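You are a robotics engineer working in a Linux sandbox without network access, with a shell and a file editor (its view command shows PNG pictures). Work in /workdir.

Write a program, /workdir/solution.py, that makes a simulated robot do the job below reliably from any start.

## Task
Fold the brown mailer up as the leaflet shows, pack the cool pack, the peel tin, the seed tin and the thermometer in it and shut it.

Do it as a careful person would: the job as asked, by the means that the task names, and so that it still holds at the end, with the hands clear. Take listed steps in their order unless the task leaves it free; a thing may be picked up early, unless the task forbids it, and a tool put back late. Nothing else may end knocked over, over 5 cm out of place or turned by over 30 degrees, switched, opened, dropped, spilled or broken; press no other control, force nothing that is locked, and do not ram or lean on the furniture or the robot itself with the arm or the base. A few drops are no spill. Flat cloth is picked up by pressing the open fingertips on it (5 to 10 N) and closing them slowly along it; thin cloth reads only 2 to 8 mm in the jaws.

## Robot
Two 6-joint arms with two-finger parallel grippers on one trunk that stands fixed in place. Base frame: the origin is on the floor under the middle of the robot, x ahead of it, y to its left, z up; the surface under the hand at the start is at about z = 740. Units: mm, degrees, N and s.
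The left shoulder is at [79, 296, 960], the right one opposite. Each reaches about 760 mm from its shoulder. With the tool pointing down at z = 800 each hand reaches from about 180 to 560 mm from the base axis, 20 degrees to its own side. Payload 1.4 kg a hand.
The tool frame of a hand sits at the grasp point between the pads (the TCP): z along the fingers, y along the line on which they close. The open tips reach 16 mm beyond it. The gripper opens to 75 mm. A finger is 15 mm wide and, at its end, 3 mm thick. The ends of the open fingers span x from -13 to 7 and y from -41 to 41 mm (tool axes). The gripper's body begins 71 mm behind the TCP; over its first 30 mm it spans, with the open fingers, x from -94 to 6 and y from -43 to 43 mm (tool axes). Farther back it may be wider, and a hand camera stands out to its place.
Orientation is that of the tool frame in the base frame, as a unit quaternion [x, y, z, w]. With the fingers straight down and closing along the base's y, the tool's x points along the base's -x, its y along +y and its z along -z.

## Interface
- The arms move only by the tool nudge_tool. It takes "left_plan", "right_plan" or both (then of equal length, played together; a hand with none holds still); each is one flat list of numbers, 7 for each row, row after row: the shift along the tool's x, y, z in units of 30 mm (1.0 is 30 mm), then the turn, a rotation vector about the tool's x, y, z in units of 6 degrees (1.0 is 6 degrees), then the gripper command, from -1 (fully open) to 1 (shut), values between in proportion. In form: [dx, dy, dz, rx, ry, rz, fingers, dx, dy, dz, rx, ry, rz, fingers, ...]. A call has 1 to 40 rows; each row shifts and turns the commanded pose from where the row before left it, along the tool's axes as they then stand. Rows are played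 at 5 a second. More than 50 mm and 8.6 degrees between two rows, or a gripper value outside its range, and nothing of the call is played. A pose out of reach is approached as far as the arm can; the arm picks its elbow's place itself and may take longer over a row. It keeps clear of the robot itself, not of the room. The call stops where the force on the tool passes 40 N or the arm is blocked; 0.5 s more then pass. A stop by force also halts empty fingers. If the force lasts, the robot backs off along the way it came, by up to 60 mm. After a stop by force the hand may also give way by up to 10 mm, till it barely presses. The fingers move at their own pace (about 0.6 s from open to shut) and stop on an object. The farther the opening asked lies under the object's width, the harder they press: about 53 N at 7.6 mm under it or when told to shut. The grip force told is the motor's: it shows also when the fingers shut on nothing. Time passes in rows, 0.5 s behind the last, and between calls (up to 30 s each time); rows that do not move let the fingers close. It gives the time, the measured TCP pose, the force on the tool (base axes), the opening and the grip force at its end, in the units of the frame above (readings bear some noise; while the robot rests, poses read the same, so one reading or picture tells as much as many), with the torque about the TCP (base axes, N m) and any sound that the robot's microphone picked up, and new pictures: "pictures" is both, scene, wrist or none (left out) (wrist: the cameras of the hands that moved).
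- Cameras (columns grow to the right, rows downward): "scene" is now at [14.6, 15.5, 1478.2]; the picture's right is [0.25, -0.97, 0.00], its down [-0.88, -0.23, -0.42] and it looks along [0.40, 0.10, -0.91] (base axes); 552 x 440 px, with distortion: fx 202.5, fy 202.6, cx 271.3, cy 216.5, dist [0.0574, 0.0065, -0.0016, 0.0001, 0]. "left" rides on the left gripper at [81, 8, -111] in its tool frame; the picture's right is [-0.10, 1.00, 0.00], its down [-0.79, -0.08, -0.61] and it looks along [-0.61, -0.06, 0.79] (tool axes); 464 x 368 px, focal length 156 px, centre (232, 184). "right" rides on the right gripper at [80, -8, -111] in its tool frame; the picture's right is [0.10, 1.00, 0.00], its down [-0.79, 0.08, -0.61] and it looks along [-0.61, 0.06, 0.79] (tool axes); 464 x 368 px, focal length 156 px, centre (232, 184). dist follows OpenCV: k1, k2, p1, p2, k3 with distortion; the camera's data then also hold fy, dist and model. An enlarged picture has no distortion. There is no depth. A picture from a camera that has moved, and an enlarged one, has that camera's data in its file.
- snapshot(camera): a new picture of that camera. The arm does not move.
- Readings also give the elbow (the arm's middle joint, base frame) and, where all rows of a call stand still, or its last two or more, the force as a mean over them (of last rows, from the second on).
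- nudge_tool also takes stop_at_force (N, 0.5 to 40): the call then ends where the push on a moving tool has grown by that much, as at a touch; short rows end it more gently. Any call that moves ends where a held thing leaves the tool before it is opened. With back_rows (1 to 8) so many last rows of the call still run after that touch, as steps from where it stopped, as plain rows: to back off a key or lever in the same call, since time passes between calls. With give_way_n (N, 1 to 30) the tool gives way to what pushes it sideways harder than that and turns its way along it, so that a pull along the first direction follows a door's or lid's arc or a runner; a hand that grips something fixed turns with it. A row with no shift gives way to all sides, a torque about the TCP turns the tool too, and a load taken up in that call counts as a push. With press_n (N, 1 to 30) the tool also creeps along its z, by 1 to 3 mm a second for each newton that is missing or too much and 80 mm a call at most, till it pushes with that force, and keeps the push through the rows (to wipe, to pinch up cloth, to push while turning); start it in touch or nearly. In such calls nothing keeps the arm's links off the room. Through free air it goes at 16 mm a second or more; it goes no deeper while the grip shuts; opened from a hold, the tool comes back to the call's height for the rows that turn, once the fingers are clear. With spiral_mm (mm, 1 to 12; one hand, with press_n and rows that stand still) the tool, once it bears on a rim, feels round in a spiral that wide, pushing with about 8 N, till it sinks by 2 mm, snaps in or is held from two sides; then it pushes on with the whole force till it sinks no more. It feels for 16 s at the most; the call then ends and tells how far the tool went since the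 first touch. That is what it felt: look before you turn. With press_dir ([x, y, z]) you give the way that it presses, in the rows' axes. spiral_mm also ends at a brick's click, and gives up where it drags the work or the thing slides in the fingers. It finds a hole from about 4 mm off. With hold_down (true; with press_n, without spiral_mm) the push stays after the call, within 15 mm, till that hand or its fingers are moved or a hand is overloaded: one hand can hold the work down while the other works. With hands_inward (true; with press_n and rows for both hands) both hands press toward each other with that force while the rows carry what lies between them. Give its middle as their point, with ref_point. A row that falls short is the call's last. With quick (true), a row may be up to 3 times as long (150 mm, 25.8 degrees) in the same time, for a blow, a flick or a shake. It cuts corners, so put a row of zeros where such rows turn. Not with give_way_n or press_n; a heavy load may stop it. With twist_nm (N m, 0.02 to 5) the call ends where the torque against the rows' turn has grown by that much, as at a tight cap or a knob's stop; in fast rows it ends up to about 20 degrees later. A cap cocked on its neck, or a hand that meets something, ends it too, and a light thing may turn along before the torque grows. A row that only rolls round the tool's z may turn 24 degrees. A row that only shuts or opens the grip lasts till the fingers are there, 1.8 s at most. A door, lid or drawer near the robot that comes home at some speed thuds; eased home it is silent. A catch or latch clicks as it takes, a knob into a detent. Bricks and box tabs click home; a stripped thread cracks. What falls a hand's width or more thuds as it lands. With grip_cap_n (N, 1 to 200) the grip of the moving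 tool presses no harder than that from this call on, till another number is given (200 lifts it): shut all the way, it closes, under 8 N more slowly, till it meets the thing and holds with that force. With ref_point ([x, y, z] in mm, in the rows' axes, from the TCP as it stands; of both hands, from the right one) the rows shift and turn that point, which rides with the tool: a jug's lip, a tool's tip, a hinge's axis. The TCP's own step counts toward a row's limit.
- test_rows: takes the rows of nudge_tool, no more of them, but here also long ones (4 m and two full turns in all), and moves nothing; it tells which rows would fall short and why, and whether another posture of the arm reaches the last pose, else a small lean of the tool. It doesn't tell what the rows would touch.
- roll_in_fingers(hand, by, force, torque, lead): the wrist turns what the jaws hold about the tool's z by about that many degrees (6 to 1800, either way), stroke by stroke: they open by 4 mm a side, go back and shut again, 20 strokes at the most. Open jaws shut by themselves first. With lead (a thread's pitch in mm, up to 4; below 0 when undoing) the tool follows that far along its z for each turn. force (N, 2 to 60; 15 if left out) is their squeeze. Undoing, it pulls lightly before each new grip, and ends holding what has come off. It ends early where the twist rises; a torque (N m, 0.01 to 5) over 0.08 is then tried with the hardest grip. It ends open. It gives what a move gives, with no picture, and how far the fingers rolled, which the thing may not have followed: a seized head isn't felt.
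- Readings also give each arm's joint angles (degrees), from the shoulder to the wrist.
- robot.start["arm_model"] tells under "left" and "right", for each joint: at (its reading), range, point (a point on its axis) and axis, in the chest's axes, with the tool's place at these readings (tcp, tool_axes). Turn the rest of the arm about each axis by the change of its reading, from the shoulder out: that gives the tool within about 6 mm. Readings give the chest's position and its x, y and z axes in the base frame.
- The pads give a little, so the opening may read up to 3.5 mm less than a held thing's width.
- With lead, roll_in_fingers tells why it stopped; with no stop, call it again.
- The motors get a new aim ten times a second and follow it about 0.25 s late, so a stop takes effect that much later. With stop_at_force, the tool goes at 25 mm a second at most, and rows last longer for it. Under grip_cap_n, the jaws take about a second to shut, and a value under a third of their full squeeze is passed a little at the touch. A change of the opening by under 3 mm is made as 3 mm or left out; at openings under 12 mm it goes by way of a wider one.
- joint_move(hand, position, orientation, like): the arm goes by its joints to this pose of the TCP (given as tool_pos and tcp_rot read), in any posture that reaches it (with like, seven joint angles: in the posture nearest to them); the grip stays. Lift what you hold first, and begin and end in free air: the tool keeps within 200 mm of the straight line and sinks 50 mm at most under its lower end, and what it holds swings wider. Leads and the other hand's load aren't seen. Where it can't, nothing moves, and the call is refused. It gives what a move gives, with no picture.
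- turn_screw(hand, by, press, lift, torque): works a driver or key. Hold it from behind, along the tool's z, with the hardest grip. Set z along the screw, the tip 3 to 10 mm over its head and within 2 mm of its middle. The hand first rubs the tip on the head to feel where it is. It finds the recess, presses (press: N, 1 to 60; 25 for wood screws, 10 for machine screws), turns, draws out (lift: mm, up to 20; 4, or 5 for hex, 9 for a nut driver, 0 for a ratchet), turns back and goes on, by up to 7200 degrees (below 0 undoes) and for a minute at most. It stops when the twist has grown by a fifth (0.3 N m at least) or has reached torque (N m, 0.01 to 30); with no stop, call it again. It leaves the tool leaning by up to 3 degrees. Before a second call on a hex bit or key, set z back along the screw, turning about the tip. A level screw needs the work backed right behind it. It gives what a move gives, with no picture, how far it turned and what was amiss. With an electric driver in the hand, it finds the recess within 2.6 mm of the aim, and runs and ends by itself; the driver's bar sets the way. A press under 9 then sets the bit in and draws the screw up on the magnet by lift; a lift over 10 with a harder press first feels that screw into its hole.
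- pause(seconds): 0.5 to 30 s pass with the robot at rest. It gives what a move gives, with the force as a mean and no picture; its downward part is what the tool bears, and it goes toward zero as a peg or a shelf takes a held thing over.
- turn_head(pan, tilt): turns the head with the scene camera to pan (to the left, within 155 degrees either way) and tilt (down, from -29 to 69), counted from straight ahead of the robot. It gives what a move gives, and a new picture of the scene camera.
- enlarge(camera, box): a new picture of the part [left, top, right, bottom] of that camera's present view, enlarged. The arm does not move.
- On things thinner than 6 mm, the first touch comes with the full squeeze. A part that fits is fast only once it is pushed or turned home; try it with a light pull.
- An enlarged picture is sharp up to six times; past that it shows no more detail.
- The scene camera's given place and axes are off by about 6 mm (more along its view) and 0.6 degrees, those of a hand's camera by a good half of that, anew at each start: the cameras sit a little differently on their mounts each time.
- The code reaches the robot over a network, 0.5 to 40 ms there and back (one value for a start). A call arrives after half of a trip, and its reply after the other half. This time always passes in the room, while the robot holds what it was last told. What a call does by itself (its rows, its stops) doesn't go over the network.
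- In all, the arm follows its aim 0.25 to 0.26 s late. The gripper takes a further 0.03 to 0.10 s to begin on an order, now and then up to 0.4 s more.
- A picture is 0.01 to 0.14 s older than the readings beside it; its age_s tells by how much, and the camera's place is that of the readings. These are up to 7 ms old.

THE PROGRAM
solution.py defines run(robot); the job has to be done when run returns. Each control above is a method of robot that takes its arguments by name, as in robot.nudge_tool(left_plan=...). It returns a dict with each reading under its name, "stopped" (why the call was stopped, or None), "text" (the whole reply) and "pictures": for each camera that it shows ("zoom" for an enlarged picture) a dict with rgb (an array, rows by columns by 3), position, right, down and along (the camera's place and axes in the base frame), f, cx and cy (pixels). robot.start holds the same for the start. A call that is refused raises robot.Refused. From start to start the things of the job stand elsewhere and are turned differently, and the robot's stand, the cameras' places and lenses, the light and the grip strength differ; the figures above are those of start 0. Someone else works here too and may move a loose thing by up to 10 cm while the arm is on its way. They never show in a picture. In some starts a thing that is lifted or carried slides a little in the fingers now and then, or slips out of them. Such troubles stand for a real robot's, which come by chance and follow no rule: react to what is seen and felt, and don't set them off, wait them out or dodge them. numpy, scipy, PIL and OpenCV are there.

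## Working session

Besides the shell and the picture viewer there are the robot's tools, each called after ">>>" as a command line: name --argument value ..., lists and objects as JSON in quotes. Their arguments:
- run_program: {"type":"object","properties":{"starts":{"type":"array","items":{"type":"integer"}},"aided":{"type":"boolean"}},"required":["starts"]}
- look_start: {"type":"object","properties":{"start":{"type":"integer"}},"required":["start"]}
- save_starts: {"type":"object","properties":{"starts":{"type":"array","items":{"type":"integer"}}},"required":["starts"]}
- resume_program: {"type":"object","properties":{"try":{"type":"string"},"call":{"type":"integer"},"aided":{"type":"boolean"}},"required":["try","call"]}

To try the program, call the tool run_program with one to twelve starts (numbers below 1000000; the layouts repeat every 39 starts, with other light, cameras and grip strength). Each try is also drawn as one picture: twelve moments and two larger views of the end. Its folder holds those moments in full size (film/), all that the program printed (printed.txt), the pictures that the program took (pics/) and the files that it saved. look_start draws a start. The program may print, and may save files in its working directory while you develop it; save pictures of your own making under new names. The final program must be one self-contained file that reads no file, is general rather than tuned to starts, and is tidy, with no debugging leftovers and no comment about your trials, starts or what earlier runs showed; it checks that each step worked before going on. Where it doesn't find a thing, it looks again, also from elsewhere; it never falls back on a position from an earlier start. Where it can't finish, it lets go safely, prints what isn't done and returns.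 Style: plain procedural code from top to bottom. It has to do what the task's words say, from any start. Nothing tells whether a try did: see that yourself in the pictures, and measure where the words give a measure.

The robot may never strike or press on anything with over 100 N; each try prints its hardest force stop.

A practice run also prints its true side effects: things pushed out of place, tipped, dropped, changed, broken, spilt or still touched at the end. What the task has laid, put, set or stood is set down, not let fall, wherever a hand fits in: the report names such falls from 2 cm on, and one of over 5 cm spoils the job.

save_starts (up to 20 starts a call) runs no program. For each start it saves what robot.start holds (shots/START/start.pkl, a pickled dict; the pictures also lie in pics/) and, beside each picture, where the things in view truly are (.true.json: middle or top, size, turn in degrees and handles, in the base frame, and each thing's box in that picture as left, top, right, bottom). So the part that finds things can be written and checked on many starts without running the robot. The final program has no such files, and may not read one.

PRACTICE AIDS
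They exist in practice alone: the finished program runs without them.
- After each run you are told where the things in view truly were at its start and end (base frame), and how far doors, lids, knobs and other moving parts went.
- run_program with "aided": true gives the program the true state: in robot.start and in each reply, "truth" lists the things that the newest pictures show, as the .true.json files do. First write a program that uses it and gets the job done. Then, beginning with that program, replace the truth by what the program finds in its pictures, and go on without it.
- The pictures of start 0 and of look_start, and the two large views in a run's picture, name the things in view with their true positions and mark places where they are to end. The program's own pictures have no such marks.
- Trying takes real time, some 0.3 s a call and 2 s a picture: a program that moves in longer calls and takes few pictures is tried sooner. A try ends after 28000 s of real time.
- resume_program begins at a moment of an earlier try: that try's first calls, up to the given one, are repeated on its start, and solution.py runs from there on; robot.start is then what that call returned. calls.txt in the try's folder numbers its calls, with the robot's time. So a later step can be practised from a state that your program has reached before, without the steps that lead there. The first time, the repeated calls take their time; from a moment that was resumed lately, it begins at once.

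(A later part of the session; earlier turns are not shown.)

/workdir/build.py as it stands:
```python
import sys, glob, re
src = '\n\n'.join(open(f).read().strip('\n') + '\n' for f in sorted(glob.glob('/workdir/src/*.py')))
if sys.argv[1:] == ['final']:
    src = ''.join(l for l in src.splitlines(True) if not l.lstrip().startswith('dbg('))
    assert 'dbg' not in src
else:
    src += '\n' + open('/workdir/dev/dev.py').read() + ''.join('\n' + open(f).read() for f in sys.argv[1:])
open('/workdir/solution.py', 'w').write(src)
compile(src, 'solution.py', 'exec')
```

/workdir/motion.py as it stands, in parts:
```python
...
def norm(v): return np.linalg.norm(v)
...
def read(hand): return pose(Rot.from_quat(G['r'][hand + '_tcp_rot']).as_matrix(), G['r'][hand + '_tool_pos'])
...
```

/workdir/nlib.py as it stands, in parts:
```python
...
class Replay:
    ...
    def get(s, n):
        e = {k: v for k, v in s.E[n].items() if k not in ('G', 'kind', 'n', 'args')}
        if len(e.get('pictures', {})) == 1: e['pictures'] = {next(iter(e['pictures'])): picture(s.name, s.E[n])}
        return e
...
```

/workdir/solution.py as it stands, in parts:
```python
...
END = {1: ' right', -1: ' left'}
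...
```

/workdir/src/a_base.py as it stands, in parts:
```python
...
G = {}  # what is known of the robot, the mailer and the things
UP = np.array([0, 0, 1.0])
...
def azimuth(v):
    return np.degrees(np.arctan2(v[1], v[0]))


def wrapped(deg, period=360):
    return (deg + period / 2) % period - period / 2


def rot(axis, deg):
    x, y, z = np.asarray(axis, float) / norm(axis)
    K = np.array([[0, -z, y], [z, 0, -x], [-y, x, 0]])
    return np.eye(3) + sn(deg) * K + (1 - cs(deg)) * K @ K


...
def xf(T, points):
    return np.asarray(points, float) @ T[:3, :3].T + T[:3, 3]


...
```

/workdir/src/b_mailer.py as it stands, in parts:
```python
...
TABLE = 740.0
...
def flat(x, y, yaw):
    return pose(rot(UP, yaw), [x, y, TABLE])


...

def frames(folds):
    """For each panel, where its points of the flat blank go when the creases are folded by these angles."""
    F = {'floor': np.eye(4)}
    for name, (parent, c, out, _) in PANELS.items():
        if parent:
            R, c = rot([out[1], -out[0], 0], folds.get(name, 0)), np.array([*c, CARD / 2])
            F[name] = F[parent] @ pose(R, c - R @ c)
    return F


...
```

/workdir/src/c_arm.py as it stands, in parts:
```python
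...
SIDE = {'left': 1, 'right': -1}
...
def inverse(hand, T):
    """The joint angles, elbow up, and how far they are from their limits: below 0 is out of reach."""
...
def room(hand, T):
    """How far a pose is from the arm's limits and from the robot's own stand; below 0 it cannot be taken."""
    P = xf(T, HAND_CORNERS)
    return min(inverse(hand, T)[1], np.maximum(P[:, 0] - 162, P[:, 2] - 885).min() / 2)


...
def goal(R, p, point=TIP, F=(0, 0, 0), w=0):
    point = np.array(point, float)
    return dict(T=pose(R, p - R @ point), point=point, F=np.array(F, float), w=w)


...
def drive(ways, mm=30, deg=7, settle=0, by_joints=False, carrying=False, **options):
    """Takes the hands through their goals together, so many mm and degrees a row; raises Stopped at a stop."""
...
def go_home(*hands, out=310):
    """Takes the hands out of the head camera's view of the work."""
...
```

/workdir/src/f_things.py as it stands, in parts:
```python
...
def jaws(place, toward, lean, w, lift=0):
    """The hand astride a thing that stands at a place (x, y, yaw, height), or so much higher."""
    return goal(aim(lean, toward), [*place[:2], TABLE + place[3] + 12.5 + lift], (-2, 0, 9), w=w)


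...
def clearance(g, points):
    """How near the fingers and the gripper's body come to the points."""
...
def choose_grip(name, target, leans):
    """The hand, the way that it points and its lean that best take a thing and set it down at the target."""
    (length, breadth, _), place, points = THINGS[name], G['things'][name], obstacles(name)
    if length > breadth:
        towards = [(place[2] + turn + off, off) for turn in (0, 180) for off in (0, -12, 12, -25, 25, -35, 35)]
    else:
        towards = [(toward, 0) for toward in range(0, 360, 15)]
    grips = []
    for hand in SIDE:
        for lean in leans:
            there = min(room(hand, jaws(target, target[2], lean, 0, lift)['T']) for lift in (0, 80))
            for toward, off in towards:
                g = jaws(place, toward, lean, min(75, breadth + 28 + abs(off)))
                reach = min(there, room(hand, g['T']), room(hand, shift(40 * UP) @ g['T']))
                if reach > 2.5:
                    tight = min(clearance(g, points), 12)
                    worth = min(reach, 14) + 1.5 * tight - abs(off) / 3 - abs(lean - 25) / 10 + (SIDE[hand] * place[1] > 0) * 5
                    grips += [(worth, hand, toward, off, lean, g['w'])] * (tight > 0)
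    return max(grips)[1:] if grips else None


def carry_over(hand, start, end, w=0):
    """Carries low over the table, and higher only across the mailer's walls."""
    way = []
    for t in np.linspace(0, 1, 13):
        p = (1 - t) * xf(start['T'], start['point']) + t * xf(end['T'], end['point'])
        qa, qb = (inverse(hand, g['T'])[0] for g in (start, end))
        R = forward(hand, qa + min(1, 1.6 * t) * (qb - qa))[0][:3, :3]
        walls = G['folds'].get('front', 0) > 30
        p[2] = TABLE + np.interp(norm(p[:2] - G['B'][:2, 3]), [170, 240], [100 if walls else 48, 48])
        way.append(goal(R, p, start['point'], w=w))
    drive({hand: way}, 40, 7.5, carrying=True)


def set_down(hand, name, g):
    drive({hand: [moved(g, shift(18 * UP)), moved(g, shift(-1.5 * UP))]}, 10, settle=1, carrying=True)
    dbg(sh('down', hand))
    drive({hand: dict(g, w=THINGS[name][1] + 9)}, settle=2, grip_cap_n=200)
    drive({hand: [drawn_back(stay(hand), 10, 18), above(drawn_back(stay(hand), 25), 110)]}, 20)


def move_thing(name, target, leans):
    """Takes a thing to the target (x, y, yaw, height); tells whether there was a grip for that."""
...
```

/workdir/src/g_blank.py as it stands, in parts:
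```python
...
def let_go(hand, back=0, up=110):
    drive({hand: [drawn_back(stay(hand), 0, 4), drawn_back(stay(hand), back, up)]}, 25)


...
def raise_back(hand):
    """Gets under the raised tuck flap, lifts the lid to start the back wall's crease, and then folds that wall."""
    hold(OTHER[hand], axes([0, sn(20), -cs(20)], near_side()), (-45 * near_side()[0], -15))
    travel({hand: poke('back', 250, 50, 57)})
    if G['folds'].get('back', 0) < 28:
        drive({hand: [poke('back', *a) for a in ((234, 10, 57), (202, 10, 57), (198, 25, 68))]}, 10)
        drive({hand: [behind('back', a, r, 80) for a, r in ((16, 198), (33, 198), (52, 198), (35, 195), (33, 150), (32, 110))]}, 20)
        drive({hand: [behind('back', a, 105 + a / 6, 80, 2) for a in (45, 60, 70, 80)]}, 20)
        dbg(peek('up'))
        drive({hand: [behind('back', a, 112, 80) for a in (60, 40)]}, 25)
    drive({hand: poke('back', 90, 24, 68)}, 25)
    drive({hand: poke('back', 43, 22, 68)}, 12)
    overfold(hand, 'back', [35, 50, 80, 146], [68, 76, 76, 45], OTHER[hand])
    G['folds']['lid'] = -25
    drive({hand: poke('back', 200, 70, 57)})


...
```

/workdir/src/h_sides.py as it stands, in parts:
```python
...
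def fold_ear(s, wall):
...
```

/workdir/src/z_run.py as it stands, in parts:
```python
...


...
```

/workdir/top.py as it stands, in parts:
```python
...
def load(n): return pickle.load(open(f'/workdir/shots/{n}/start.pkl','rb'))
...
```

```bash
    first, clear, yaws = (-20, 8, [8, 40]) if wall == 'back' else (-14, 18, [0, 10])

    def way(angle, r=28, force=0, z=20, off=0):
        along, away = np.array([s * cs(angle), 0, sn(angle)]), np.array([s * sn(angle), 0, -cs(angle)])
        p = xf(W, [90 * s, (56.5 + z) * e, 1.4] + r * along + (7 + off) * away)
        F = [-force * s * sn(min(angle, 90)), -force * e * cs(min(angle, 90)), 0]
        return at_mailer(from_side(s, 57, np.interp(angle, [30, 145], yaws)), [*p[:2], z], TIP, F)

    travel({hand: way(first, 80, 0, 45, clear)})
    drive({hand: [way(first, r, 0, 20, clear) for r in (60, 40)] + [way(a, 38 - a / 9, .5 + a / 70) for a in range(0, 101, 20)]
           + [way(120, 30, 2.5), way(135, 36, 3.5), way(146, 42, 4.5)]}, 12)
    call('pause', seconds=6)
    dbg(peek('ear'))
    drive({hand: [way(125, 32), way(95), way(75, off=25, z=25), way(75, off=60, z=55)]}, 20)
    G['folds'][wall + ' ear' + END[s]] = 85


def straighten(s, wall):
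    """Pushes the front or back wall upright again by its end."""
    e = PANELS[wall][2][1]

    def way(u, off, z=34, force=0):
        return at_mailer(from_side(s, 60, -8 if e > 0 else 20), [u * s, (64.5 + off) * e, z], TIP, [0, -force * e, 0])

    travel({HAND[s]: way(150, 20, 55)})
    drive({HAND[s]: [way(120, 20), way(83, 20), way(83, -3, force=2)]}, 12, settle=1)
    drive({HAND[s]: [way(83, 12), way(150, 12, 55)]}, 20)
    G['folds'][wall] = 85


def at_side(s, r, z, lean, F=(0, 0), w=0, back=3):
    """The inner fingertip r outside the side wall's crease and z over the table."""
    R = rot([0, s, 0], lean) @ axes([0, sn(20), -cs(20)], FRONT)
    return at_mailer(R, [(93.2 + r) * s, -14, z], (0, -(w / 2 + back) * s * np.sign(R[0, 1]), 16), [s * F[0], 0, F[1]], w)


def roll_side(s):
    """Raises the outer wall, rolls the inner wall over the ears with one finger while the other backs it, and seats it."""
    hand = HAND[s]

    def raising(a):
        b, d, force = 20 + .3 * a, 37.2 + a / 15, 1 + a / 50
        r = 58.1 * cs(a) + 6.8 * cs(a + b / 2) + d * cs(a + b) + 1.4 * sn(a + b)
        z = 1.4 + 58.1 * sn(a) + 6.8 * sn(a + b / 2) + d * sn(a + b) - 1.4 * cs(a + b)
        return at_side(s, r, z, np.interp(a, [10, 40, 86], [58, 62, 32]), (-force * sn(a + b), force * cs(a + b)), 0,
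                       np.interp(a + b, [120, 200], [3, 0]))

    def rolling(angle, d, lean, force, off=0):
        return at_side(s, d * cs(angle), 61.5 + d * sn(angle), lean, (0, -force), (off + 1 - d * cs(angle)) / cs(lean), 0)

    travel({hand: at_side(s, 150, 50, 55)})
    drive({hand: [at_side(s, 132, 11, 55), at_side(s, 104, 11, 55)]}, 10)
    drive({hand: [raising(a) for a in (10, 25, 40, 55, 70, 80, 86)]}, 12)
    dbg(peek('up'))
    drive({hand: rolling(132, 51, 32, 2, 22)}, 6, settle=1)
    drive({hand: [rolling(*a) for a in ((135, 50, 55, 3), (153, 43, 44, 4), (170, 37, 32, 5))]}, 6, 4)
    dbg(peek('170'))
    drive({hand: [rolling(*a) for a in ((195, 41, 18, 4), (222, 45, 4, 3))]}, 6, 4)
    dbg(peek('222'))
    drive({hand: [rolling(*a) for a in ((229, 33, 0, 0), (240, 25, 0, 0))]}, 5, 4)
    drive({hand: at_side(s, -8, 42, 0, w=9.5, back=0)}, settle=2)
    dbg(sh('shut', hand), peek('shut'))
    drive({hand: at_side(s, -8, 24, 0, (0, -14), 9.5, 0)}, 3, settle=1)
    dbg(sh('seat', hand), peek('seat'))
    drive({hand: dict(drawn_back(stay(hand), 0, 3), w=30)}, settle=2, grip_cap_n=200)
    drive({hand: drawn_back(stay(hand), 0, 90)})
    G['folds'].update({'outer' + END[s]: 90, 'top' + END[s]: 80, 'inner' + END[s]: 99})
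EOF
cat > src/i_lid.py <<'EOF'
# ---------------------------------------------------------------- the lid

def lid_frames(lid, tuck=0):
    return frames({'back': 89, 'lid': lid, 'tuck': tuck})


def at_wing(s, lid, angle, w, r=40, off=0):
    """The side's hand astride the lid's edge, one fingertip behind the wing when that is folded by the angle."""
    R, depth = axes([-s * sn(62) * cs(5), -cs(62), -sn(62) * sn(5)], FRONT), 3.5 + off
    p = [s * (82.2 + r * cs(angle) + depth * sn(angle)), 178, 1.4 + r * sn(angle) - depth * cs(angle)]
    return moved(goal(R, p, (0, (w / 2 + 1.5) * np.sign(R[2, 1]), 16), w=w), G['B'] @ lid_frames(lid)['lid'])


def at_tuck(s, lid, tuck, w, off=0, force=0):
    """The side's hand astride the tuck flap, pushing down along the lid."""
    lean, F = 58 if s < 0 else 38, lid_frames(lid, tuck)
    g = drawn_back(goal(axes([-s * sn(lean), -cs(lean), 0], FRONT), [18 * s, 240, 1.4], w=w), off)
    return dict(moved(g, G['B'] @ F['tuck']), F=-force * (G['B'] @ F['lid'])[:3, 1])


def at_front(s, z, w):
    return at_mailer(aim(42, 90 + 90 * s), [58 * s, -57, z], w=w)


def take_lid(s):
    """The hand of side s takes the front wall, and the other hand the tuck flap."""
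    hand, holder, lid, tuck = HAND[s], HAND[-s], G['folds']['lid'], G['folds']['tuck']
    travel({holder: [above(stay(holder, w=70), 260), at_tuck(-s, lid, tuck, 70, 85)], hand: at_front(s, 95, 40)})
    drive({holder: at_tuck(-s, lid, tuck, 70), hand: at_front(s, 42, 40)}, 20)
    drive({holder: at_tuck(-s, lid, tuck, 0), hand: at_front(s, 42, 0)}, settle=3)
    dbg(sh('top', holder))
    if width(holder) < 1:
        raise Stopped('the tuck flap is not in the fingers')


def leave_lid(s, tuck):
    hand, holder = HAND[s], HAND[-s]
    drive({holder: at_tuck(-s, 5, tuck, 0)}, 15)
    drive({holder: at_tuck(-s, 5, tuck, 70), hand: stay(hand, w=40)}, settle=2)
    drive({holder: at_tuck(-s, 5, tuck, 70, 70), hand: drawn_back(stay(hand), 70, 10)})
    G['folds'].update(lid=0, tuck=tuck)


def fold_wing(s):
    """While the other hand keeps the lid upright, squeezes the wing flat on it so that it springs back square."""
    hand, holder, tuck = HAND[s], HAND[-s], G['folds']['tuck']
    take_lid(s)
    drive({holder: [at_tuck(-s, a, tuck, 0, 0, f) for a, f in zip(np.linspace(G['folds']['lid'], 13, 4), (0, 4, 10, 18))]}, 15)
    drive({hand: at_front(s, 42, 40)}, settle=1)
    drive({hand: drawn_back(at_front(s, 42, 40), 80, 10)})
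    G['folds']['lid'] = 10
    look({'lid': (2, 18)})
    lid = G['folds']['lid']
    travel({hand: [moved(at_wing(s, lid, 0, 50, 130, -60), shift(20 * UP)), at_wing(s, lid, 0, 50, 85, 14)]})
    drive({hand: [at_wing(s, lid, 0, 50, 40, 12)] + [at_wing(s, lid, a, 50 + a / 7) for a in (0, 20, 40, 60, 80, 100, 115)]}, 12)
    drive({hand: [at_wing(s, lid, a, 40 * sn(a) + 3.5) for a in (120, 135, 150, 160)]}, 8, settle=2)
    call('pause', seconds=7)
    dbg(peek('wing'))
    drive({hand: [at_wing(s, lid, a, 40 * sn(a) + 8) for a in (140, 120, 100)]
           + [at_wing(s, lid, 80, 55), at_wing(s, lid, 80, 55, off=50)]}, 15)
    G['folds']['wing' + END[s]] = 92
    leave_lid(s, tuck)


def fold_tuck():
    """Sets the tuck flap's crease."""
    take_lid(-1)
    first = (G['folds']['lid'] + 4, G['folds']['tuck'] + 10)
    drive({'right': [at_tuck(1, *a, 0) for a in (first, (8, 40), (0, 62), (-10, 83), (-20, 100))]}, 12, 5, settle=2)
    dbg(peek('tuck'))
    drive({'right': [at_tuck(1, *a, 0) for a in ((-10, 80), (5, 60), (22, 50))]}, 12, 5)
    leave_lid(-1, 50)


def astride(lean):
    return axes([0, sn(lean), -cs(lean)], [1, 0, 0]) @ rot([0, -1, 0], 38)


def tucking(lid, tuck, force=0, off=0, slack=0):
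    """The right hand astride the lid's front crease: the near fingertip on the tuck flap, the far one on the lid."""
    F, R = lid_frames(lid, tuck), astride(lid - 27 + max(116 - tuck, 0) / 3)
    near, side = xf(F['tuck'], [0, 224 + np.interp(tuck, [50, 85], [44, 35]), -off]), np.sign(R[1, 1])
    w = min(xf(inv(F['lid']), near)[2] / -(side * R[:, 1] @ F['lid'][:3, 2]) + slack, 66)
    return at_mailer(R, near, (6, -side * w / 2, 16), -force * F['lid'][:3, 1], w)


def on_lid(lid, lean, w, force=0, off=0):
    """The far fingertip on the lid."""
    F, R = lid_frames(lid)['lid'], astride(lean)
    return at_mailer(R, xf(F, [0, 186, -off]), (6, np.sign(R[1, 1]) * w / 2, 16), force * F[:3, 2], w)


def shut_lid():
    """Pinches the tuck flap in, brings it down behind the front wall, and presses the lid home."""
    lid, tuck = G['folds']['lid'], G['folds']['tuck']
    travel({'right': [above(stay('right'), 260), drawn_back(tucking(lid, tuck, 0, 12, 35), 50)]})
    drive({'right': [tucking(lid, tuck, 0, off, 35) for off in (12, 0)]}, 15)
    drive({'right': [tucking(max(a, lid + 5), *more) for a, *more in
                     ((0, 70, 2, 0, 25), (12, 90, 4, 0, 14), (13, 105, 6, 0, 8), (14, 118, 7, 0, 6), (16, 122, 5, 0, -1))]}, 8, 4)
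    dbg(sh('pinch', 'right'), peek('pinch'))
    drive({'right': [tucking(a, 122, 1 + (a < 40), 0, -1) for a in (30, 50, 60, 69) if a > lid]}, 8, 4)
    dbg(sh('69', 'right'), peek('69'))
    drive({'right': [on_lid(70, 25, 48, 2), on_lid(72, 8, 66, 2)]}, 6, 4)
    drive({'right': [on_lid(a, 5, 66, force) for a, force in ((80, 4), (90, 6), (90, 14))]}, 6)
    call('pause', seconds=6)
    drive({'right': [on_lid(90, 5, 66, 0, off) for off in (5, 70)]}, 15)
    G['folds'].update(lid=90, tuck=90)
EOF
cat > src/z_run.py <<'EOF'
# ---------------------------------------------------------------- the job

def until(what, done, act, free=None, tries=4):
    """Does a step and looks at what came of it, until it is done."""
    dbg(mark(what))
    for _ in range(tries):
        if done():
            return
        try:
            act()
            go_home()
        except Stopped as why:
            dbg(say('FAILED', what, why))
            withdraw()
        look(free)
    if not done():
        raise Unfinished(what)


def fold(name):
    return G['folds'].get(name, 0)


def begin(robot):
    G.update(robot=robot, reply=robot.start, heard='', eye=np.eye(4), B=flat(400, 0, 0), folds={}, things={}, packed=[],
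             rounds=[], ends=[], dips={})
    dbg(log('start', robot.start))
    for hand in SIDE:
        G[hand] = dict(goal=goal(np.eye(3), UP, w=75), errors=np.zeros(21), trailing=np.zeros(6))
        take_stock(hand)
    go_home(out=480)
    head = call('turn_head', pan=0, tilt=60)['pictures']['scene']
    G['head'] = dict(head, pose=camera(head), size=np.array(head['rgb'].shape[1::-1]))
    p = overview()
    survey_table(p)
    search_mailer(p, 180)
    look()
    until('finding out where the hands are', lambda: G['rounds'], lambda: calibrate(FIRST_VIEWS))


def lay_out():
    """Moves the things out of the way and slides the blank crosswise before the robot."""
    s = 1 if abs(wrapped(place_of(G['B'])[2])) < 90 else -1
    target = flat(max(350, G['edge'] + 75), -60 * s, 90 - 90 * s)
    swept = np.concatenate([xf(on_the_way(G['B'], target, t), card_points({}, 27))[:, :2] for t in np.linspace(0, 1, 9)])
    go_home(out=480)
    p = overview()
    for name in THINGS:
        G['things'][name] = np.r_[fit_thing(p, name, (460, 0), (290, 620))[0], 0]
    for name in THINGS:
        find(name)

    def aside(name):
        place = G['things'][name]
        return abs(place[1]) > 345 and norm(swept - place[:2], axis=1).min() > 40 + THINGS[name][0] / 2

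    for name in sorted(THINGS, key=lambda name: -abs(G['things'][name][1])):
        until(f'moving the {name} aside', lambda: find(name) or aside(name), lambda: park(name, swept), tries=5)
    until('sliding the blank into place', lambda: lies_at(target, 20, 7), lambda: slide(target), tries=8)
    until('finding out where the hands are', lambda: len(G['rounds']) > 1, lambda: calibrate(SECOND_VIEWS))


def long_walls():
    lid_hand = 'left' if near_side()[0] < 0 else 'right'
    until('lifting the front wall', lambda: fold('front') > 13, lambda: pinch_up(OTHER[lid_hand], 'front', 35, 58), {'front': (0, 45)}, 6)
    until('lifting the tuck flap', lambda: fold('tuck') > 13, lambda: pinch_up(lid_hand, 'tuck', 0, 52.5), {'tuck': (0, 45)}, 6)
    until('folding the back wall up', lambda: fold('back') > 77, lambda: raise_back(lid_hand),
          {'back': (0, 100), 'lid': (-45, 45), 'tuck': (0, 45)})
    until('folding the front wall up', lambda: fold('front') > 77, lambda: raise_front(OTHER[lid_hand]),
          {'front': (10, 100), 'back': (65, 100), 'lid': (-45, 20)})
    target = flat(max(390, G['edge'] + 75), 0, -90)
    until('turning the mailer to face the robot', lambda: lies_at(target, 18, 6), lambda: draw_round(lid_hand, target),
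          {'front': (65, 100), 'back': (65, 100), 'lid': (-45, 20), 'tuck': (0, 45)})


def ears(s):
    names = {wall: wall + ' ear' + END[s] for wall in ('back', 'front')}

    def act():
        hold_floor(s)
        for wall, name in names.items():
            if fold(name) < 72:
                fold_ear(s, wall)
        let_go(HAND[-s])

    until(f'folding the{END[s]} ears in', lambda: min(map(fold, names.values())) >= 72, act,
          {'front': (60, 100), 'back': (60, 100), 'lid': (-45, 20), **dict.fromkeys(names.values(), (0, 110))})


def side(s):
    outer, top, inner = (name + END[s] for name in ('outer', 'top', 'inner'))
    until(f'lifting the{END[s]} inner wall', lambda: fold(inner) > 12, lambda: pinch_up(HAND[s], inner, 10, 55.4, 32, 20), {inner: (0, 45)}, 6)

    def act():
        hold_floor(s)
        for wall in 'back', 'front':
            if fold(wall) < 84:
                straighten(s, wall)
        roll_side(s)
        let_go(HAND[-s])

    until(f'folding the{END[s]} side wall', lambda: fold(outer) > 82 and fold(top) + fold(inner) > 165, act,
          {'front': (70, 100), 'back': (70, 100), 'lid': (-45, 20), outer: (0, 92), top: (0, 95), inner: (0, 105)})


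def packing():
    for name, u, base in (('cool pack', -32, None), ('peel tin', 32, None), ('seed tin', 0, 'peel tin'), ('thermometer', 0, 'cool pack')):
        def packed():
            find(name)
            P = xf(inv(G['B']), placed(outline(name, 0, 0), G['things'][name][None, :3])[0])
            return abs(P[:, 0]).max() < 76 and -48 < P[:, 1].min() and P[:, 1].max() < 60

        until(f'packing the {name}', packed, lambda: pack(name, u, base), tries=6)
        G['packed'].append(name)


def closing():
    for s in END:
        wing = 'wing' + END[s]
        until(f'folding the{END[s]} wing', lambda: fold(wing) > 82, lambda: fold_wing(s), {'lid': (-45, 40), 'tuck': (0, 60), wing: (0, 120)})
    until('folding the tuck flap', lambda: fold('tuck') > 38, fold_tuck, {'lid': (-30, 40), 'tuck': (0, 80)})
    until('shutting the lid', lambda: fold('lid') > 85, shut_lid, {'lid': (-10, 91), 'tuck': (30, 100)})


STEPS = [lay_out, long_walls, lambda: ears(1), lambda: ears(-1), lambda: side(1), lambda: side(-1), packing, closing]


def run(robot):
    try:
        begin(robot)
        for step in STEPS:
            step()
    except Unfinished as what:
        print('Not done:', what)
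EOF
cat > ndry.py <<'EOF'
# dry run of the new program with ideal readings; reports reach and collisions.  usage: ndry.py starts... [-v]
exec(open('/workdir/nlib.py').read())
import io, contextlib
O = {}
for f in ('kin', 'motion', 'dev0', 'vis0', 'cal0', 'geo'): exec(open(f'/workdir/{f}.py').read(), O)
def old(folds): return {k.replace('front ear', 'fear').replace('back ear', 'bear').replace(' right', 'R').replace(' left', 'L'): v for k, v in folds.items()}
V = '-v' in sys.argv
class Fake:
    def __init__(s, n):
        s.start = s.r = load(n); G['reply'] = s.r; s.T = {h: reading(h) for h in SIDE}; s.seen = set()
    def out(s):
        s.r = dict(s.r, stopped=None, text='', pictures={})
        for h in SIDE:
            T = stay(h)['T']; s.r[h + '_tool_pos'] = T[:3, 3].tolist(); s.r[h + '_tcp_rot'] = Rotation.from_matrix(T[:3, :3]).as_quat().tolist(); s.r[h + '_contact_force'] = -stay(h)['F'] * 1.4
        return s.r
    def nudge_tool(s, **k):
        s.r = dict(s.r); worst = {}; n = max(len(k.get(h + '_plan', [])) for h in s.T) // 7; near = (99,)
        for i in range(n):
            for h in s.T:
                if h + '_plan' not in k: continue
                r = np.array(k[h + '_plan'][7 * i:7 * i + 7])
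                if norm(r[:3]) * 30 > 50 or norm(r[3:6]) * 6 > 8.6: worst['long'] = r
                s.T[h] = s.T[h] @ twist(np.r_[r[:3] * 30, np.radians(r[3:6] * 6)]); w = (1 - r[6]) * 37.5
                s.r[h + '_grip_width'] = w if w > 0 else s.r[h + '_grip_width'] if s.r[h + '_grip_width'] == HELD[0] or 0 else HELD[0] if k.get('grip_cap_n', 200) < 100 else 2.4
                mg = room(h, s.T[h])
                if mg < worst.get(h, (0,))[0]: worst[h] = (round(mg), inverse(h, s.T[h])[0].round().tolist())
            if i % 3 == 0 or i == n - 1:
                P = {h: O['hand_parts'](s.T[h], s.r[h + '_grip_width']) for h in s.T}
                if norm(s.T['left'][:3, 3] - s.T['right'][:3, 3]) < 400:
                    c = O['clearance'](*[P[h] + O['arm_parts'](h, s.T[h])[1:] for h in P]); a = min(c, key=c.get); near = min(near, (round(c[a]), a, i))
                for h in P:
                    if h + '_plan' in k and V:
                        fast = abs(np.array(k[h + '_plan'][7 * i:7 * i + 3])).max() > 1.02
                        c = O['clearance']((P[h] if fast else P[h][8:]) + O['arm_parts'](h, s.T[h])[1:], O['box_parts'](G['B'], old(G['folds']))); a = min(c, key=c.get)
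                        if c[a] < worst.get(h + 'box', (6,))[0]: worst[h + 'box'] = (round(c[a]), a, i)
        if near[0] < 10: worst['hands'] = near
        if worst: print('  !!', LOG[0], sys._getframe(3).f_code.co_name, sys._getframe(3).f_lineno, sys._getframe(4).f_lineno, worst)
        return s.out()
    def __getattr__(s, a): return lambda **k: s.out()
HELD = [55]
def look(free=None): return np.zeros(2)
def calibrate(p): G['rounds'].append(0)
def overview(): pass
def survey_table(p): G['edge'] = EDGES[N]
def search_mailer(p, t): t = truth(N)['brown mailer']; G['B'] = flat(*t['centre'][:2], t['yaw'])
def hand_view(h): pass
def zoom(*a): pass
def camera(p): return np.eye(4)
def fit_thing(p, name, middle, reach, z=0):
    HELD[0] = THINGS[name][1] - 1
    if name in G['things']: return np.r_[middle, G['things'][name][2]], 2
    t = ITEMS[N][name]; return np.array([*t[:2], t[2]], float), 2
_p = pinch_up
def pinch_up(*a): HELD[0] = 55; _p(*a)
def report(*a): pass
report_item = sh = mark = report
_say = say
def say(*a):
    if V or a[0] in ('TILTED', 'FAILED') and not (a[0] == 'TILTED' and a[2] < 8) or '-g' in sys.argv and a[0] in ('grip', 'slide'): print('  ', LOG[0], sys._getframe(1).f_code.co_name, *a)
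EDGES = [204,264,204,216,264,204,204,288,204,204,296,204,248,304,300,204,204,256,220,208,204,208,344,204,252,308,208,204,248,244,204,252,264,204,204,204,204,296,204]
ITEMS = pickle.load(open('/workdir/tmp/items.pkl', 'rb'))
_call = call
def call(name, **k):
    if name == 'turn_head': return dict(pictures=dict(scene=dict(rgb=np.zeros((440, 552, 3)))))
    return _call(name, **k)
if '-1' in sys.argv: STEPS[1:] = []
for N in [int(a) for a in sys.argv[1:] if a[0] != '-']:
    G.clear(); LOG[0] = 0; print('start', N, end=' '); run(Fake(N)); print('calls', LOG[0])
EOF
python3 - <<'EOF'
exec(open('/workdir/nlib.py').read())
I={}
for n in range(39):
    T=truth(n); I[n]={k:(*T[k]['centre'][:2],T[k]['yaw']) for k in THINGS if k in T}
    if len(I[n])<4: print(n,[k for k in THINGS if k not in T])
pickle.dump(I,open('/workdir/tmp/items.pkl','wb'))
EOF
time python3 ndry.py 24 -v 2>&1 | cut -c1-220 | tail -60
```

```text
start 24    6 move_thing grip peel tin ('left', 345, 0, 30, 74)
   7 move_thing near [0. 0. 0.] 2.00
   11 move_thing in hand [0. 0.] 2.00 45
   15 move_thing grip seed tin ('right', 345, 0, 30, 74)
   16 move_thing near [0. 0. 0.] 2.00
   20 move_thing in hand [0. 0.] 2.00 45
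   24 slide slide [287.5 -33.7 -57. ] {'left': array([-118. ,   85. ,    2.8]), 'right': array([190. , -33. ,   2.8])}
   29 slide slide [347.9 -60.1  -1.2] {'left': array([-45. , 250. ,   2.8]), 'right': array([118. , -85. ,   2.8])}
   34 slide slide [358.3 -59.4   8. ] {'left': array([ 45. , 250. ,   2.8]), 'right': array([ 50. , -90. ,   2.8])}
   46 pinch_up tilted 40 55
   57 pinch_up tilted 40 55
  !! 70 drive 209 162 {'leftbox': (2, ('body', 'tuck'), 1)}
  !! 71 drive 209 163 {'leftbox': (4, ('body', 'lid'), 3)}
   81 in_reach TILTED left 14
  !! 85 drive 209 141 {'rightbox': (-5, ('body', 'front'), 18), 'hands': (3, ('body', 'fing0'), 12)}
  !! 87 drive 209 147 {'rightbox': (0, ('body', 'front'), 0)}
   89 in_reach TILTED left 14
   92 in_reach TILTED left 14
  !! 96 drive 209 192 {'leftbox': (-8, ('cam', 'wingL'), 15)}
  !! 115 drive 209 114 {'rightbox': (2, ('body', 'fearR'), 3)}
  !! 131 drive 209 95 {'rightbox': (3, ('body', 'fearR'), 2)}
   132 pinch_up tilted 32 55
  !! 139 drive 209 114 {'leftbox': (2, ('body', 'fearL'), 3)}
  !! 146 drive 209 79 {'hands': (8, ('j5', 'j5'), 0)}
  !! 148 drive 209 82 {'hands': (5, ('j5', 'j5'), 6)}
  !! 149 drive 209 84 {'hands': (8, ('j5', 'j5'), 0)}
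  !! 151 drive 209 119 {'hands': (-3, ('j5', 'j5'), 6)}
  !! 158 drive 209 95 {'leftbox': (3, ('body', 'fearL'), 2)}
   159 pinch_up tilted 32 55
  !! 166 drive 209 114 {'rightbox': (-3, ('body', 'innerR'), 3)}
  !! 172 drive 209 77 {'hands': (8, ('j5', 'j5'), 7)}
  !! 173 drive 209 79 {'hands': (7, ('j5', 'j5'), 0)}
  !! 175 drive 209 82 {'hands': (6, ('j5', 'j5'), 6)}
  !! 176 drive 209 84 {'hands': (9, ('j5', 'j5'), 0)}
  !! 178 drive 209 119 {'rightbox': (2, ('body', 'innerR'), 0), 'hands': (-3, ('j5', 'j5'), 6)}
   180 move_thing grip cool pack ('left', np.float64(34.0), 0, 25, 75)
   181 move_thing near [0. 0. 0.] 2.00
   185 move_thing in hand [0. 0.] 2.00 49
   189 move_thing grip peel tin ('left', 345, 0, 25, 74)
   190 move_thing near [0. 0. 0.] 2.00
   194 move_thing in hand [0. 0.] 2.00 45
   198 move_thing grip seed tin ('right', 345, 0, 25, 74)
   199 move_thing near [0. 0. 0.] 2.00
   203 move_thing in hand [0. 0.] 2.00 45
   207 move_thing grip thermometer ('right', np.float64(-20.0), 0, 25, 60)
   208 move_thing near [0. 0. 0.] 2.00
   212 move_thing in hand [0. 0.] 2.00 31
  !! 224 drive 209 56 {'rightbox': (4, ('body', 'wingR'), 8)}
  !! 239 drive 209 56 {'leftbox': (4, ('body', 'wingL'), 8)}
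  !! 249 drive 209 69 {'hands': (9, ('fing3', 'fing3'), 15)}
  !! 257 drive 209 98 {'rightbox': (-7, ('body', 'tuck'), 12)}
  !! 258 drive 209 101 {'rightbox': (-10, ('body', 'tuck'), 3)}
calls 264
real	1m1.848s
user	1m1.783s
sys	0m0.256s
```

```bash
cd /workdir; python3 - <<'EOF'
s=open('src/z_run.py').read()
s=s.replace("""        roll_side(s)
        let_go(HAND[-s])""","""        roll_side(s)
        go_home(HAND[s])
        let_go(HAND[-s])""").replace("""                fold_ear(s, wall)
        let_go""","""                fold_ear(s, wall)
        go_home(HAND[s])
        let_go""")
open('src/z_run.py','w').write(s)
s=open('ndry.py').read()
s=s.replace("if '-1' in sys.argv: STEPS[1:] = []","""def jump(): G['B'] = flat(max(390, G['edge'] + 75), 0, -90); G['folds'] = {'front': 88, 'back': 88, 'lid': -25, 'tuck': 18, **{k + e: a for e in END.values() for k, a in (('outer', 90), ('top', 80), ('inner', 99), ('front ear', 90), ('back ear', 90))}}
if '-1' in sys.argv: STEPS[1:] = [jump, packing]""")
open('ndry.py','w').write(s)
EOF
(python3 ndry.py -1 $(seq 0 19) > tmp/d1.txt 2>&1 &  python3 ndry.py -1 $(seq 20 38) > tmp/d2.txt 2>&1; wait); cat tmp/d1.txt tmp/d2.txt | cut -c1-170 | tr '\n' '|' | sed 's/  */ /g' | cut -c1-6000
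```

```text
start 0 42 in_reach TILTED left 10| 42 in_reach TILTED left 14| 42 in_reach TILTED left 14| 42 in_reach TILTED left 10|calls 66|start 1 Traceback (most recent call last):| File "/workdir/ndry.py", line 69, in <module>| G.clear(); LOG[0] = 0; print('start', N, end=' '); run(Fake(N)); print('calls', LOG[0])| ~~~^^^^^^^^^| File "/workdir/src/z_run.py", line 134, in run| step()| ~~~~^^| File "/workdir/src/z_run.py", line 58, in lay_out| until(f'moving the {name} aside', lambda: find(name) or aside(name), lambda: park(name, swept), tries=5)| ~~~~~^^^^^^^^^^^^^^^^^^^^^^^^^^^^^^^^^^^^^^^^^^^^^^^^^^^^^^^^^^^^^^^^^^^^^^^^^^^^^^^^^^^^^^^^^^^^^^^^^^^| File "/workdir/src/z_run.py", line 10, in until| act()| ~~~^^| File "/workdir/src/z_run.py", line 58, in <lambda>| until(f'moving the {name} aside', lambda: find(name) or aside(name), lambda: park(name, swept), tries=5)| ~~~~^^^^^^^^^^^^^| File "/workdir/src/f_things.py", line 203, in park| if not any(move_thing(name, np.r_[spot, 0, 0], range(-30, 51, 10)) for spot in spots[:12:3]):| ~~~^^^^^^^^^^^^^^^^^^^^^^^^^^^^^^^^^^^^^^^^^^^^^^^^^^^^^^^^^^^^^^^^^^^^^^^^^^^^^^^^^^| File "/workdir/src/f_things.py", line 203, in <genexpr>| if not any(move_thing(name, np.r_[spot, 0, 0], range(-30, 51, 10)) for spot in spots[:12:3]):| ~~~~~~~~~~^^^^^^^^^^^^^^^^^^^^^^^^^^^^^^^^^^^^^^^^^^^^^| File "/workdir/src/f_things.py", line 157, in move_thing| grip = choose_grip(name, target, leans)| File "/workdir/src/f_things.py", line 131, in choose_grip| grips += [(worth, hand, toward, off, lean, g['w'])] * (tight > 0)| ~~~~~~~~~~~~~~~~~~~~~~~~~~~~~~~~~~~~~~~~~~~^~~~~~~~~~~~~|TypeError: can't multiply sequence by non-int of type 'numpy.bool'|start 20 Traceback (most recent call last):| File "/workdir/ndry.py", line 69, in <module>| G.clear(); LOG[0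] = 0; print('start', N, end=' '); run(Fake(N)); print('calls', LOG[0])| ~~~^^^^^^^^^| File "/workdir/src/z_run.py", line 134, in run| step()| ~~~~^^| File "/workdir/src/z_run.py", line 58, in lay_out| until(f'moving the {name} aside', lambda: find(name) or aside(name), lambda: park(name, swept), tries=5)| ~~~~~^^^^^^^^^^^^^^^^^^^^^^^^^^^^^^^^^^^^^^^^^^^^^^^^^^^^^^^^^^^^^^^^^^^^^^^^^^^^^^^^^^^^^^^^^^^^^^^^^^^| File "/workdir/src/z_run.py", line 10, in until| act()| ~~~^^| File "/workdir/src/z_run.py", line 58, in <lambda>| until(f'moving the {name} aside', lambda: find(name) or aside(name), lambda: park(name, swept), tries=5)| ~~~~^^^^^^^^^^^^^| File "/workdir/src/f_things.py", line 203, in park| if not any(move_thing(name, np.r_[spot, 0, 0], range(-30, 51, 10)) for spot in spots[:12:3]):| ~~~^^^^^^^^^^^^^^^^^^^^^^^^^^^^^^^^^^^^^^^^^^^^^^^^^^^^^^^^^^^^^^^^^^^^^^^^^^^^^^^^^^| File "/workdir/src/f_things.py", line 203, in <genexpr>| if not any(move_thing(name, np.r_[spot, 0, 0], range(-30, 51, 10)) for spot in spots[:12:3]):| ~~~~~~~~~~^^^^^^^^^^^^^^^^^^^^^^^^^^^^^^^^^^^^^^^^^^^^^| File "/workdir/src/f_things.py", line 157, in move_thing| grip = choose_grip(name, target, leans)| File "/workdir/src/f_things.py", line 131, in choose_grip| grips += [(worth, hand, toward, off, lean, g['w'])] * (tight > 0)| ~~~~~~~~~~~~~~~~~~~~~~~~~~~~~~~~~~~~~~~~~~~^~~~~~~~~~~~~|TypeError: can't multiply sequence by non-int of type 'numpy.bool'|
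```

```bash
cd /workdir; python3 - <<'EOF'
s=open('src/f_things.py').read()
s=s.replace("""                if reach > 2.5:
                    tight = min(clearance(g, points), 12)
                    worth = min(reach, 14) + 1.5 * tight - abs(off) / 3 - abs(lean - 25) / 10 + (SIDE[hand] * place[1] > 0) * 5
                    grips += [(worth, hand, toward, off, lean, g['w'])] * (tight > 0)
""","""                clear = min(clearance(g, points), 12) if reach > 2.5 else 0
                if clear > 0:
                    worth = min(reach, 14) + 1.5 * clear - abs(off) / 3 - abs(lean - 25) / 10 + 5 * (SIDE[hand] * place[1] > 0)
                    grips.append((worth, hand, toward, off, lean, g['w']))
""")
a=s.index('def carry_over'); b=s.index('def set_down')
s=s[:a]+'''def carry_over(hand, start, end):
    """Carries a thing level and low over the table, higher only across the mailer's walls."""
    shoulder, way = np.array([60, 300 * SIDE[hand], 0]), []
    a, b = (xf(g['T'], g['point']) for g in (start, end))
    rolls = [wrapped(azimuth(-g['T'][:, 0]) - azimuth(p - shoulder)) for g, p in ((start, a), (end, b))]
    for t in np.linspace(0, 1, 13):
        p = a + t * (b - a)
        turn = azimuth(p - shoulder) + np.interp(t, [0, .6], rolls) - azimuth(-end['T'][:, 0])
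        p[2] = TABLE + np.interp(norm(p[:2] - G['B'][:2, 3]), [170, 240], [100 if fold('front') > 30 else 48, 48])
        way.append(goal(rot(UP, turn) @ end['T'][:3, :3], p, end['point']))
    drive({hand: way}, 40, 7.5, carrying=True)


'''+s[b:]
open('src/f_things.py','w').write(s)
s=open('src/z_run.py').read()
s=s.replace('''def fold(name):
    return G['folds'].get(name, 0)


''','')
open('src/z_run.py','w').write(s)
s=open('src/b_mailer.py').read()
s=s.replace('''def frames(folds):''','''def fold(name):
    """The angle of a panel's crease, as last seen."""
    return G['folds'].get(name, 0)


def frames(folds):''')
open('src/b_mailer.py','w').write(s)
EOF
sed -i "s/G\['folds'\]\['\(lid\|tuck\)'\]\([^ ]\| [^=]\|$\)/fold('\1')\2/g; s/G\['folds'\].get('back', 0)/fold('back')/" src/g_blank.py src/i_lid.py
cat > dall.sh <<'EOF'
(python3 ndry.py "$@" $(seq 0 19) > tmp/d1.txt 2>&1 &  python3 ndry.py "$@" $(seq 20 38) > tmp/d2.txt 2>&1; wait); cat tmp/d1.txt tmp/d2.txt | grep -v '^  File\|^    .*[~^]' | cut -c1-170 | tr '\n' '|' | sed 's/  */ /g; s/in_reach TILTED/T/g; s/calls//g' | cut -c1-5000
EOF
time bash dall.sh -1
```

```text
start 0 42 T left 8| 42 T left 18| 42 T left 20| 42 T left 18| 42 T left 12| 66|start 1  80|start 2  71|start 3  80|start 4  94|start 5  89|start 6  80|start 7  94|start 8  75|start 9  71|start 10  76|start 11  94|start 12  85|start 13  76|start 14  80|start 15  89|start 16  66|start 17  71|start 18  80|start 19  85|start 20  84|start 21  75|start 22  81|start 23  84|start 24  76|start 25  71|start 26  66|start 27 Not done: the thermometer is out of reach| 66|start 28  76|start 29  75|start 30  89|start 31  66|start 32  85|start 33  80|start 34  89|start 35  75|start 36  75|start 37  66|start 38  71|
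real	2m23.778s
user	4m26.287s
sys	0m0.885s
```

```bash
cd /workdir; cat > u8.py <<'EOF'
exec(open('nlib.py').read())
I=pickle.load(open('tmp/items.pkl','rb'))
print(I[27],I[0])
x,y,a=I[27]['thermometer']
for t in (a,a+180,a+90,a+270):
  for off in (-35,0,35):
    print(int(wrapped(t+off)),[(l,round(inverse('right',T)[1]),round(room('right',T))) for l in range(-30,51,10) for T in [jaws([x,y,0,0],t+off,l,0)['T']]])
print([(l,round(room('right',jaws([420,-400,0,0],0,l,0,lift)['T']))) for l in range(-30,51,10) for lift in (0,80)])
EOF
python3 u8.py;  python3 ndry.py -1 -g 27 0
```

```text
{'cool pack': (240.0, 256.0, -97.0), 'peel tin': (356.0, 267.0, -145.0), 'seed tin': (256.0, -311.0, 71.0), 'thermometer': (210.0, -443.0, -19.0)} {'cool pack': (332.0, 492.0, -48.0), 'peel tin': (208.0, 375.0, 32.0), 'seed tin': (401.0, -174.0, 23.0), 'thermometer': (270.0, -282.0, 95.0)}
-54 [(-30, 33, 4), (-20, 44, 0), (-10, 45, -6), (0, 35, -14), (10, 25, -22), (20, 14, -26), (30, 5, -31), (40, -5, -37), (50, -17, -38)]
-19 [(-30, 35, 4), (-20, 46, 0), (-10, 44, -6), (0, 34, -14), (10, 25, -23), (20, 15, -34), (30, 7, -46), (40, -1, -49), (50, -8, -59)]
16 [(-30, 45, 4), (-20, 45, 0), (-10, 37, -6), (0, 31, -14), (10, 25, -23), (20, 20, -34), (30, 17, -46), (40, 16, -49), (50, 17, -59)]
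126 [(-30, -40, -40), (-20, -43, -43), (-10, -46, -46), (0, -49, -49), (10, -51, -51), (20, -53, -53), (30, -55, -55), (40, -56, -56), (50, -58, -58)]
161 [(-30, -13, -42), (-20, -20, -31), (-10, -26, -28), (0, -31, -31), (10, -36, -36), (20, -41, -41), (30, -45, -45), (40, -48, -48), (50, -51, -51)]
-164 [(-30, 18, -42), (-20, 17, -31), (-10, 17, -28), (0, 9, -23), (10, 0, -17), (20, -9, -10), (30, -17, -17), (40, -26, -26), (50, -34, -34)]
36 [(-30, 43, 4), (-20, 37, 0), (-10, 32, -6), (0, 28, -14), (10, 25, -23), (20, 24, -34), (30, 23, -41), (40, 13, -45), (50, 0, -54)]
71 [(-30, 22, 4), (-20, 20, 1), (-10, 20, -3), (0, 15, -6), (10, 6, -9), (20, -3, -13), (30, -12, -15), (40, -21, -21), (50, -30, -30)]
106 [(-30, -3, -9), (-20, -11, -11), (-10, -18, -18), (0, -25, -25), (10, -30, -30), (20, -36, -36), (30, -40, -40), (40, -45, -45), (50, -49, -49)]
-144 [(-30, 31, -39), (-20, 27, -30), (-10, 25, -25), (0, 24, -21), (10, 21, -16), (20, 11, -10), (30, 1, -3), (40, -9, -9), (50, -20, -20)]
-109 [(-30, 48, -12), (-20, 43, -10), (-10, 36, -8), (0, 30, -5), (10, 25, -3), (20, 21, 0), (30, 19, 2), (40, 19, 5), (50, 18, 9)]
-74 [(-30, 36, 5), (-20, 47, 2), (-10, 43, -1), (0, 34, -4), (10, 25, -6), (20, 16, -10), (30, 8, -12), (40, 1, -13), (50, -4, -14)]
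[(-30, -8), (-30, -21), (-20, 14), (-20, 2), (-10, 31), (-10, 18), (0, 47), (0, 33), (10, 62), (10, 47), (20, 56), (20, 59), (30, 44), (30, 50), (40, 34), (40, 39), (50, 26), (50, 29)]
start 27    6 move_thing grip seed tin ('right', 285, 0, 20, 74)
   15 move_thing grip peel tin ('left', 345, 0, 30, 74)
   24 move_thing grip cool pack ('left', np.float64(83.0), 0, 20, 75)
   33 slide slide [359.2 -55.4   8. ] {'left': array([-45. , 250. ,   2.8]), 'right': array([ 50. , -90. ,   2.8])}
   39 move_thing grip cool pack ('left', np.float64(0.0), 0, 25, 75)
   48 move_thing grip peel tin ('left', 345, 0, 25, 74)
   57 move_thing grip seed tin ('right', 345, 0, 25, 74)
   66 move_thing grip thermometer None
   66 move_thing grip thermometer None
   66 move_thing grip thermometer None
   66 move_thing grip thermometer None
   66 move_thing grip thermometer None
Not done: the thermometer is out of reach
calls 66
start 0    6 move_thing grip thermometer ('right', np.float64(275.0), 0, 20, 60)
   15 move_thing grip seed tin ('right', 345, 0, 30, 74)
   24 slide slide [342.1 -68.1  -8. ] {'left': array([ 45. , 250. ,   2.8]), 'right': array([-50. , -90. ,   2.8])}
   30 move_thing grip cool pack ('left', np.float64(-48.0), 0, 25, 75)
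   39 move_thing grip peel tin ('left', 90, 0, 25, 74)
   42 in_reach TILTED left 8
   42 in_reach TILTED left 18
   42 in_reach TILTED left 20
   42 in_reach TILTED left 18
   42 in_reach TILTED left 12
   48 move_thing grip seed tin ('right', 345, 0, 25, 74)
   57 move_thing grip thermometer ('right', np.float64(0.0), 0, 25, 60)
calls 66
```

```bash
cd /workdir; python3 - <<'EOF'
s=open('src/f_things.py').read()
s=s.replace("np.interp(t, [0, .6], rolls)","np.interp(t, [.25, .8], rolls)")
s=s.replace("""    if not any(move_thing(name, np.r_[spot, 0, 0], range(-30, 51, 10)) for spot in spots[:12:3]):""","""    if not any(move_thing(name, np.r_[spot, toward * s, 0], range(-30, 51, 10)) for spot in spots[:24:4] for toward in (0, 60, -60)):""")
open('src/f_things.py','w').write(s)
EOF
python3 ndry.py -1 -g 27 0 | grep -v slide; python3 build.py
```

```text
start 27    6 move_thing grip seed tin ('right', 285, 0, 20, 74)
   15 move_thing grip peel tin ('left', 345, 0, 30, 74)
   24 move_thing grip cool pack ('left', np.float64(83.0), 0, 20, 75)
   39 move_thing grip cool pack ('left', np.float64(0.0), 0, 25, 75)
   48 move_thing grip peel tin ('left', 345, 0, 25, 74)
   57 move_thing grip seed tin ('right', 345, 0, 25, 74)
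   66 move_thing grip thermometer None
   66 move_thing grip thermometer None
   66 move_thing grip thermometer None
   66 move_thing grip thermometer ('right', np.float64(-19.0), 0, -30, 60)
   75 move_thing grip thermometer ('right', np.float64(60.0), 0, 25, 60)
calls 84
start 0    6 move_thing grip thermometer ('right', np.float64(275.0), 0, 20, 60)
   15 move_thing grip seed tin ('right', 345, 0, 30, 74)
   30 move_thing grip cool pack ('left', np.float64(-48.0), 0, 25, 75)
   39 move_thing grip peel tin ('left', 90, 0, 25, 74)
   42 in_reach TILTED left 12
   42 in_reach TILTED left 12
   42 in_reach TILTED left 12
   42 in_reach TILTED left 8
   48 move_thing grip seed tin ('right', 345, 0, 25, 74)
   57 move_thing grip thermometer ('right', np.float64(0.0), 0, 25, 60)
calls 66
```

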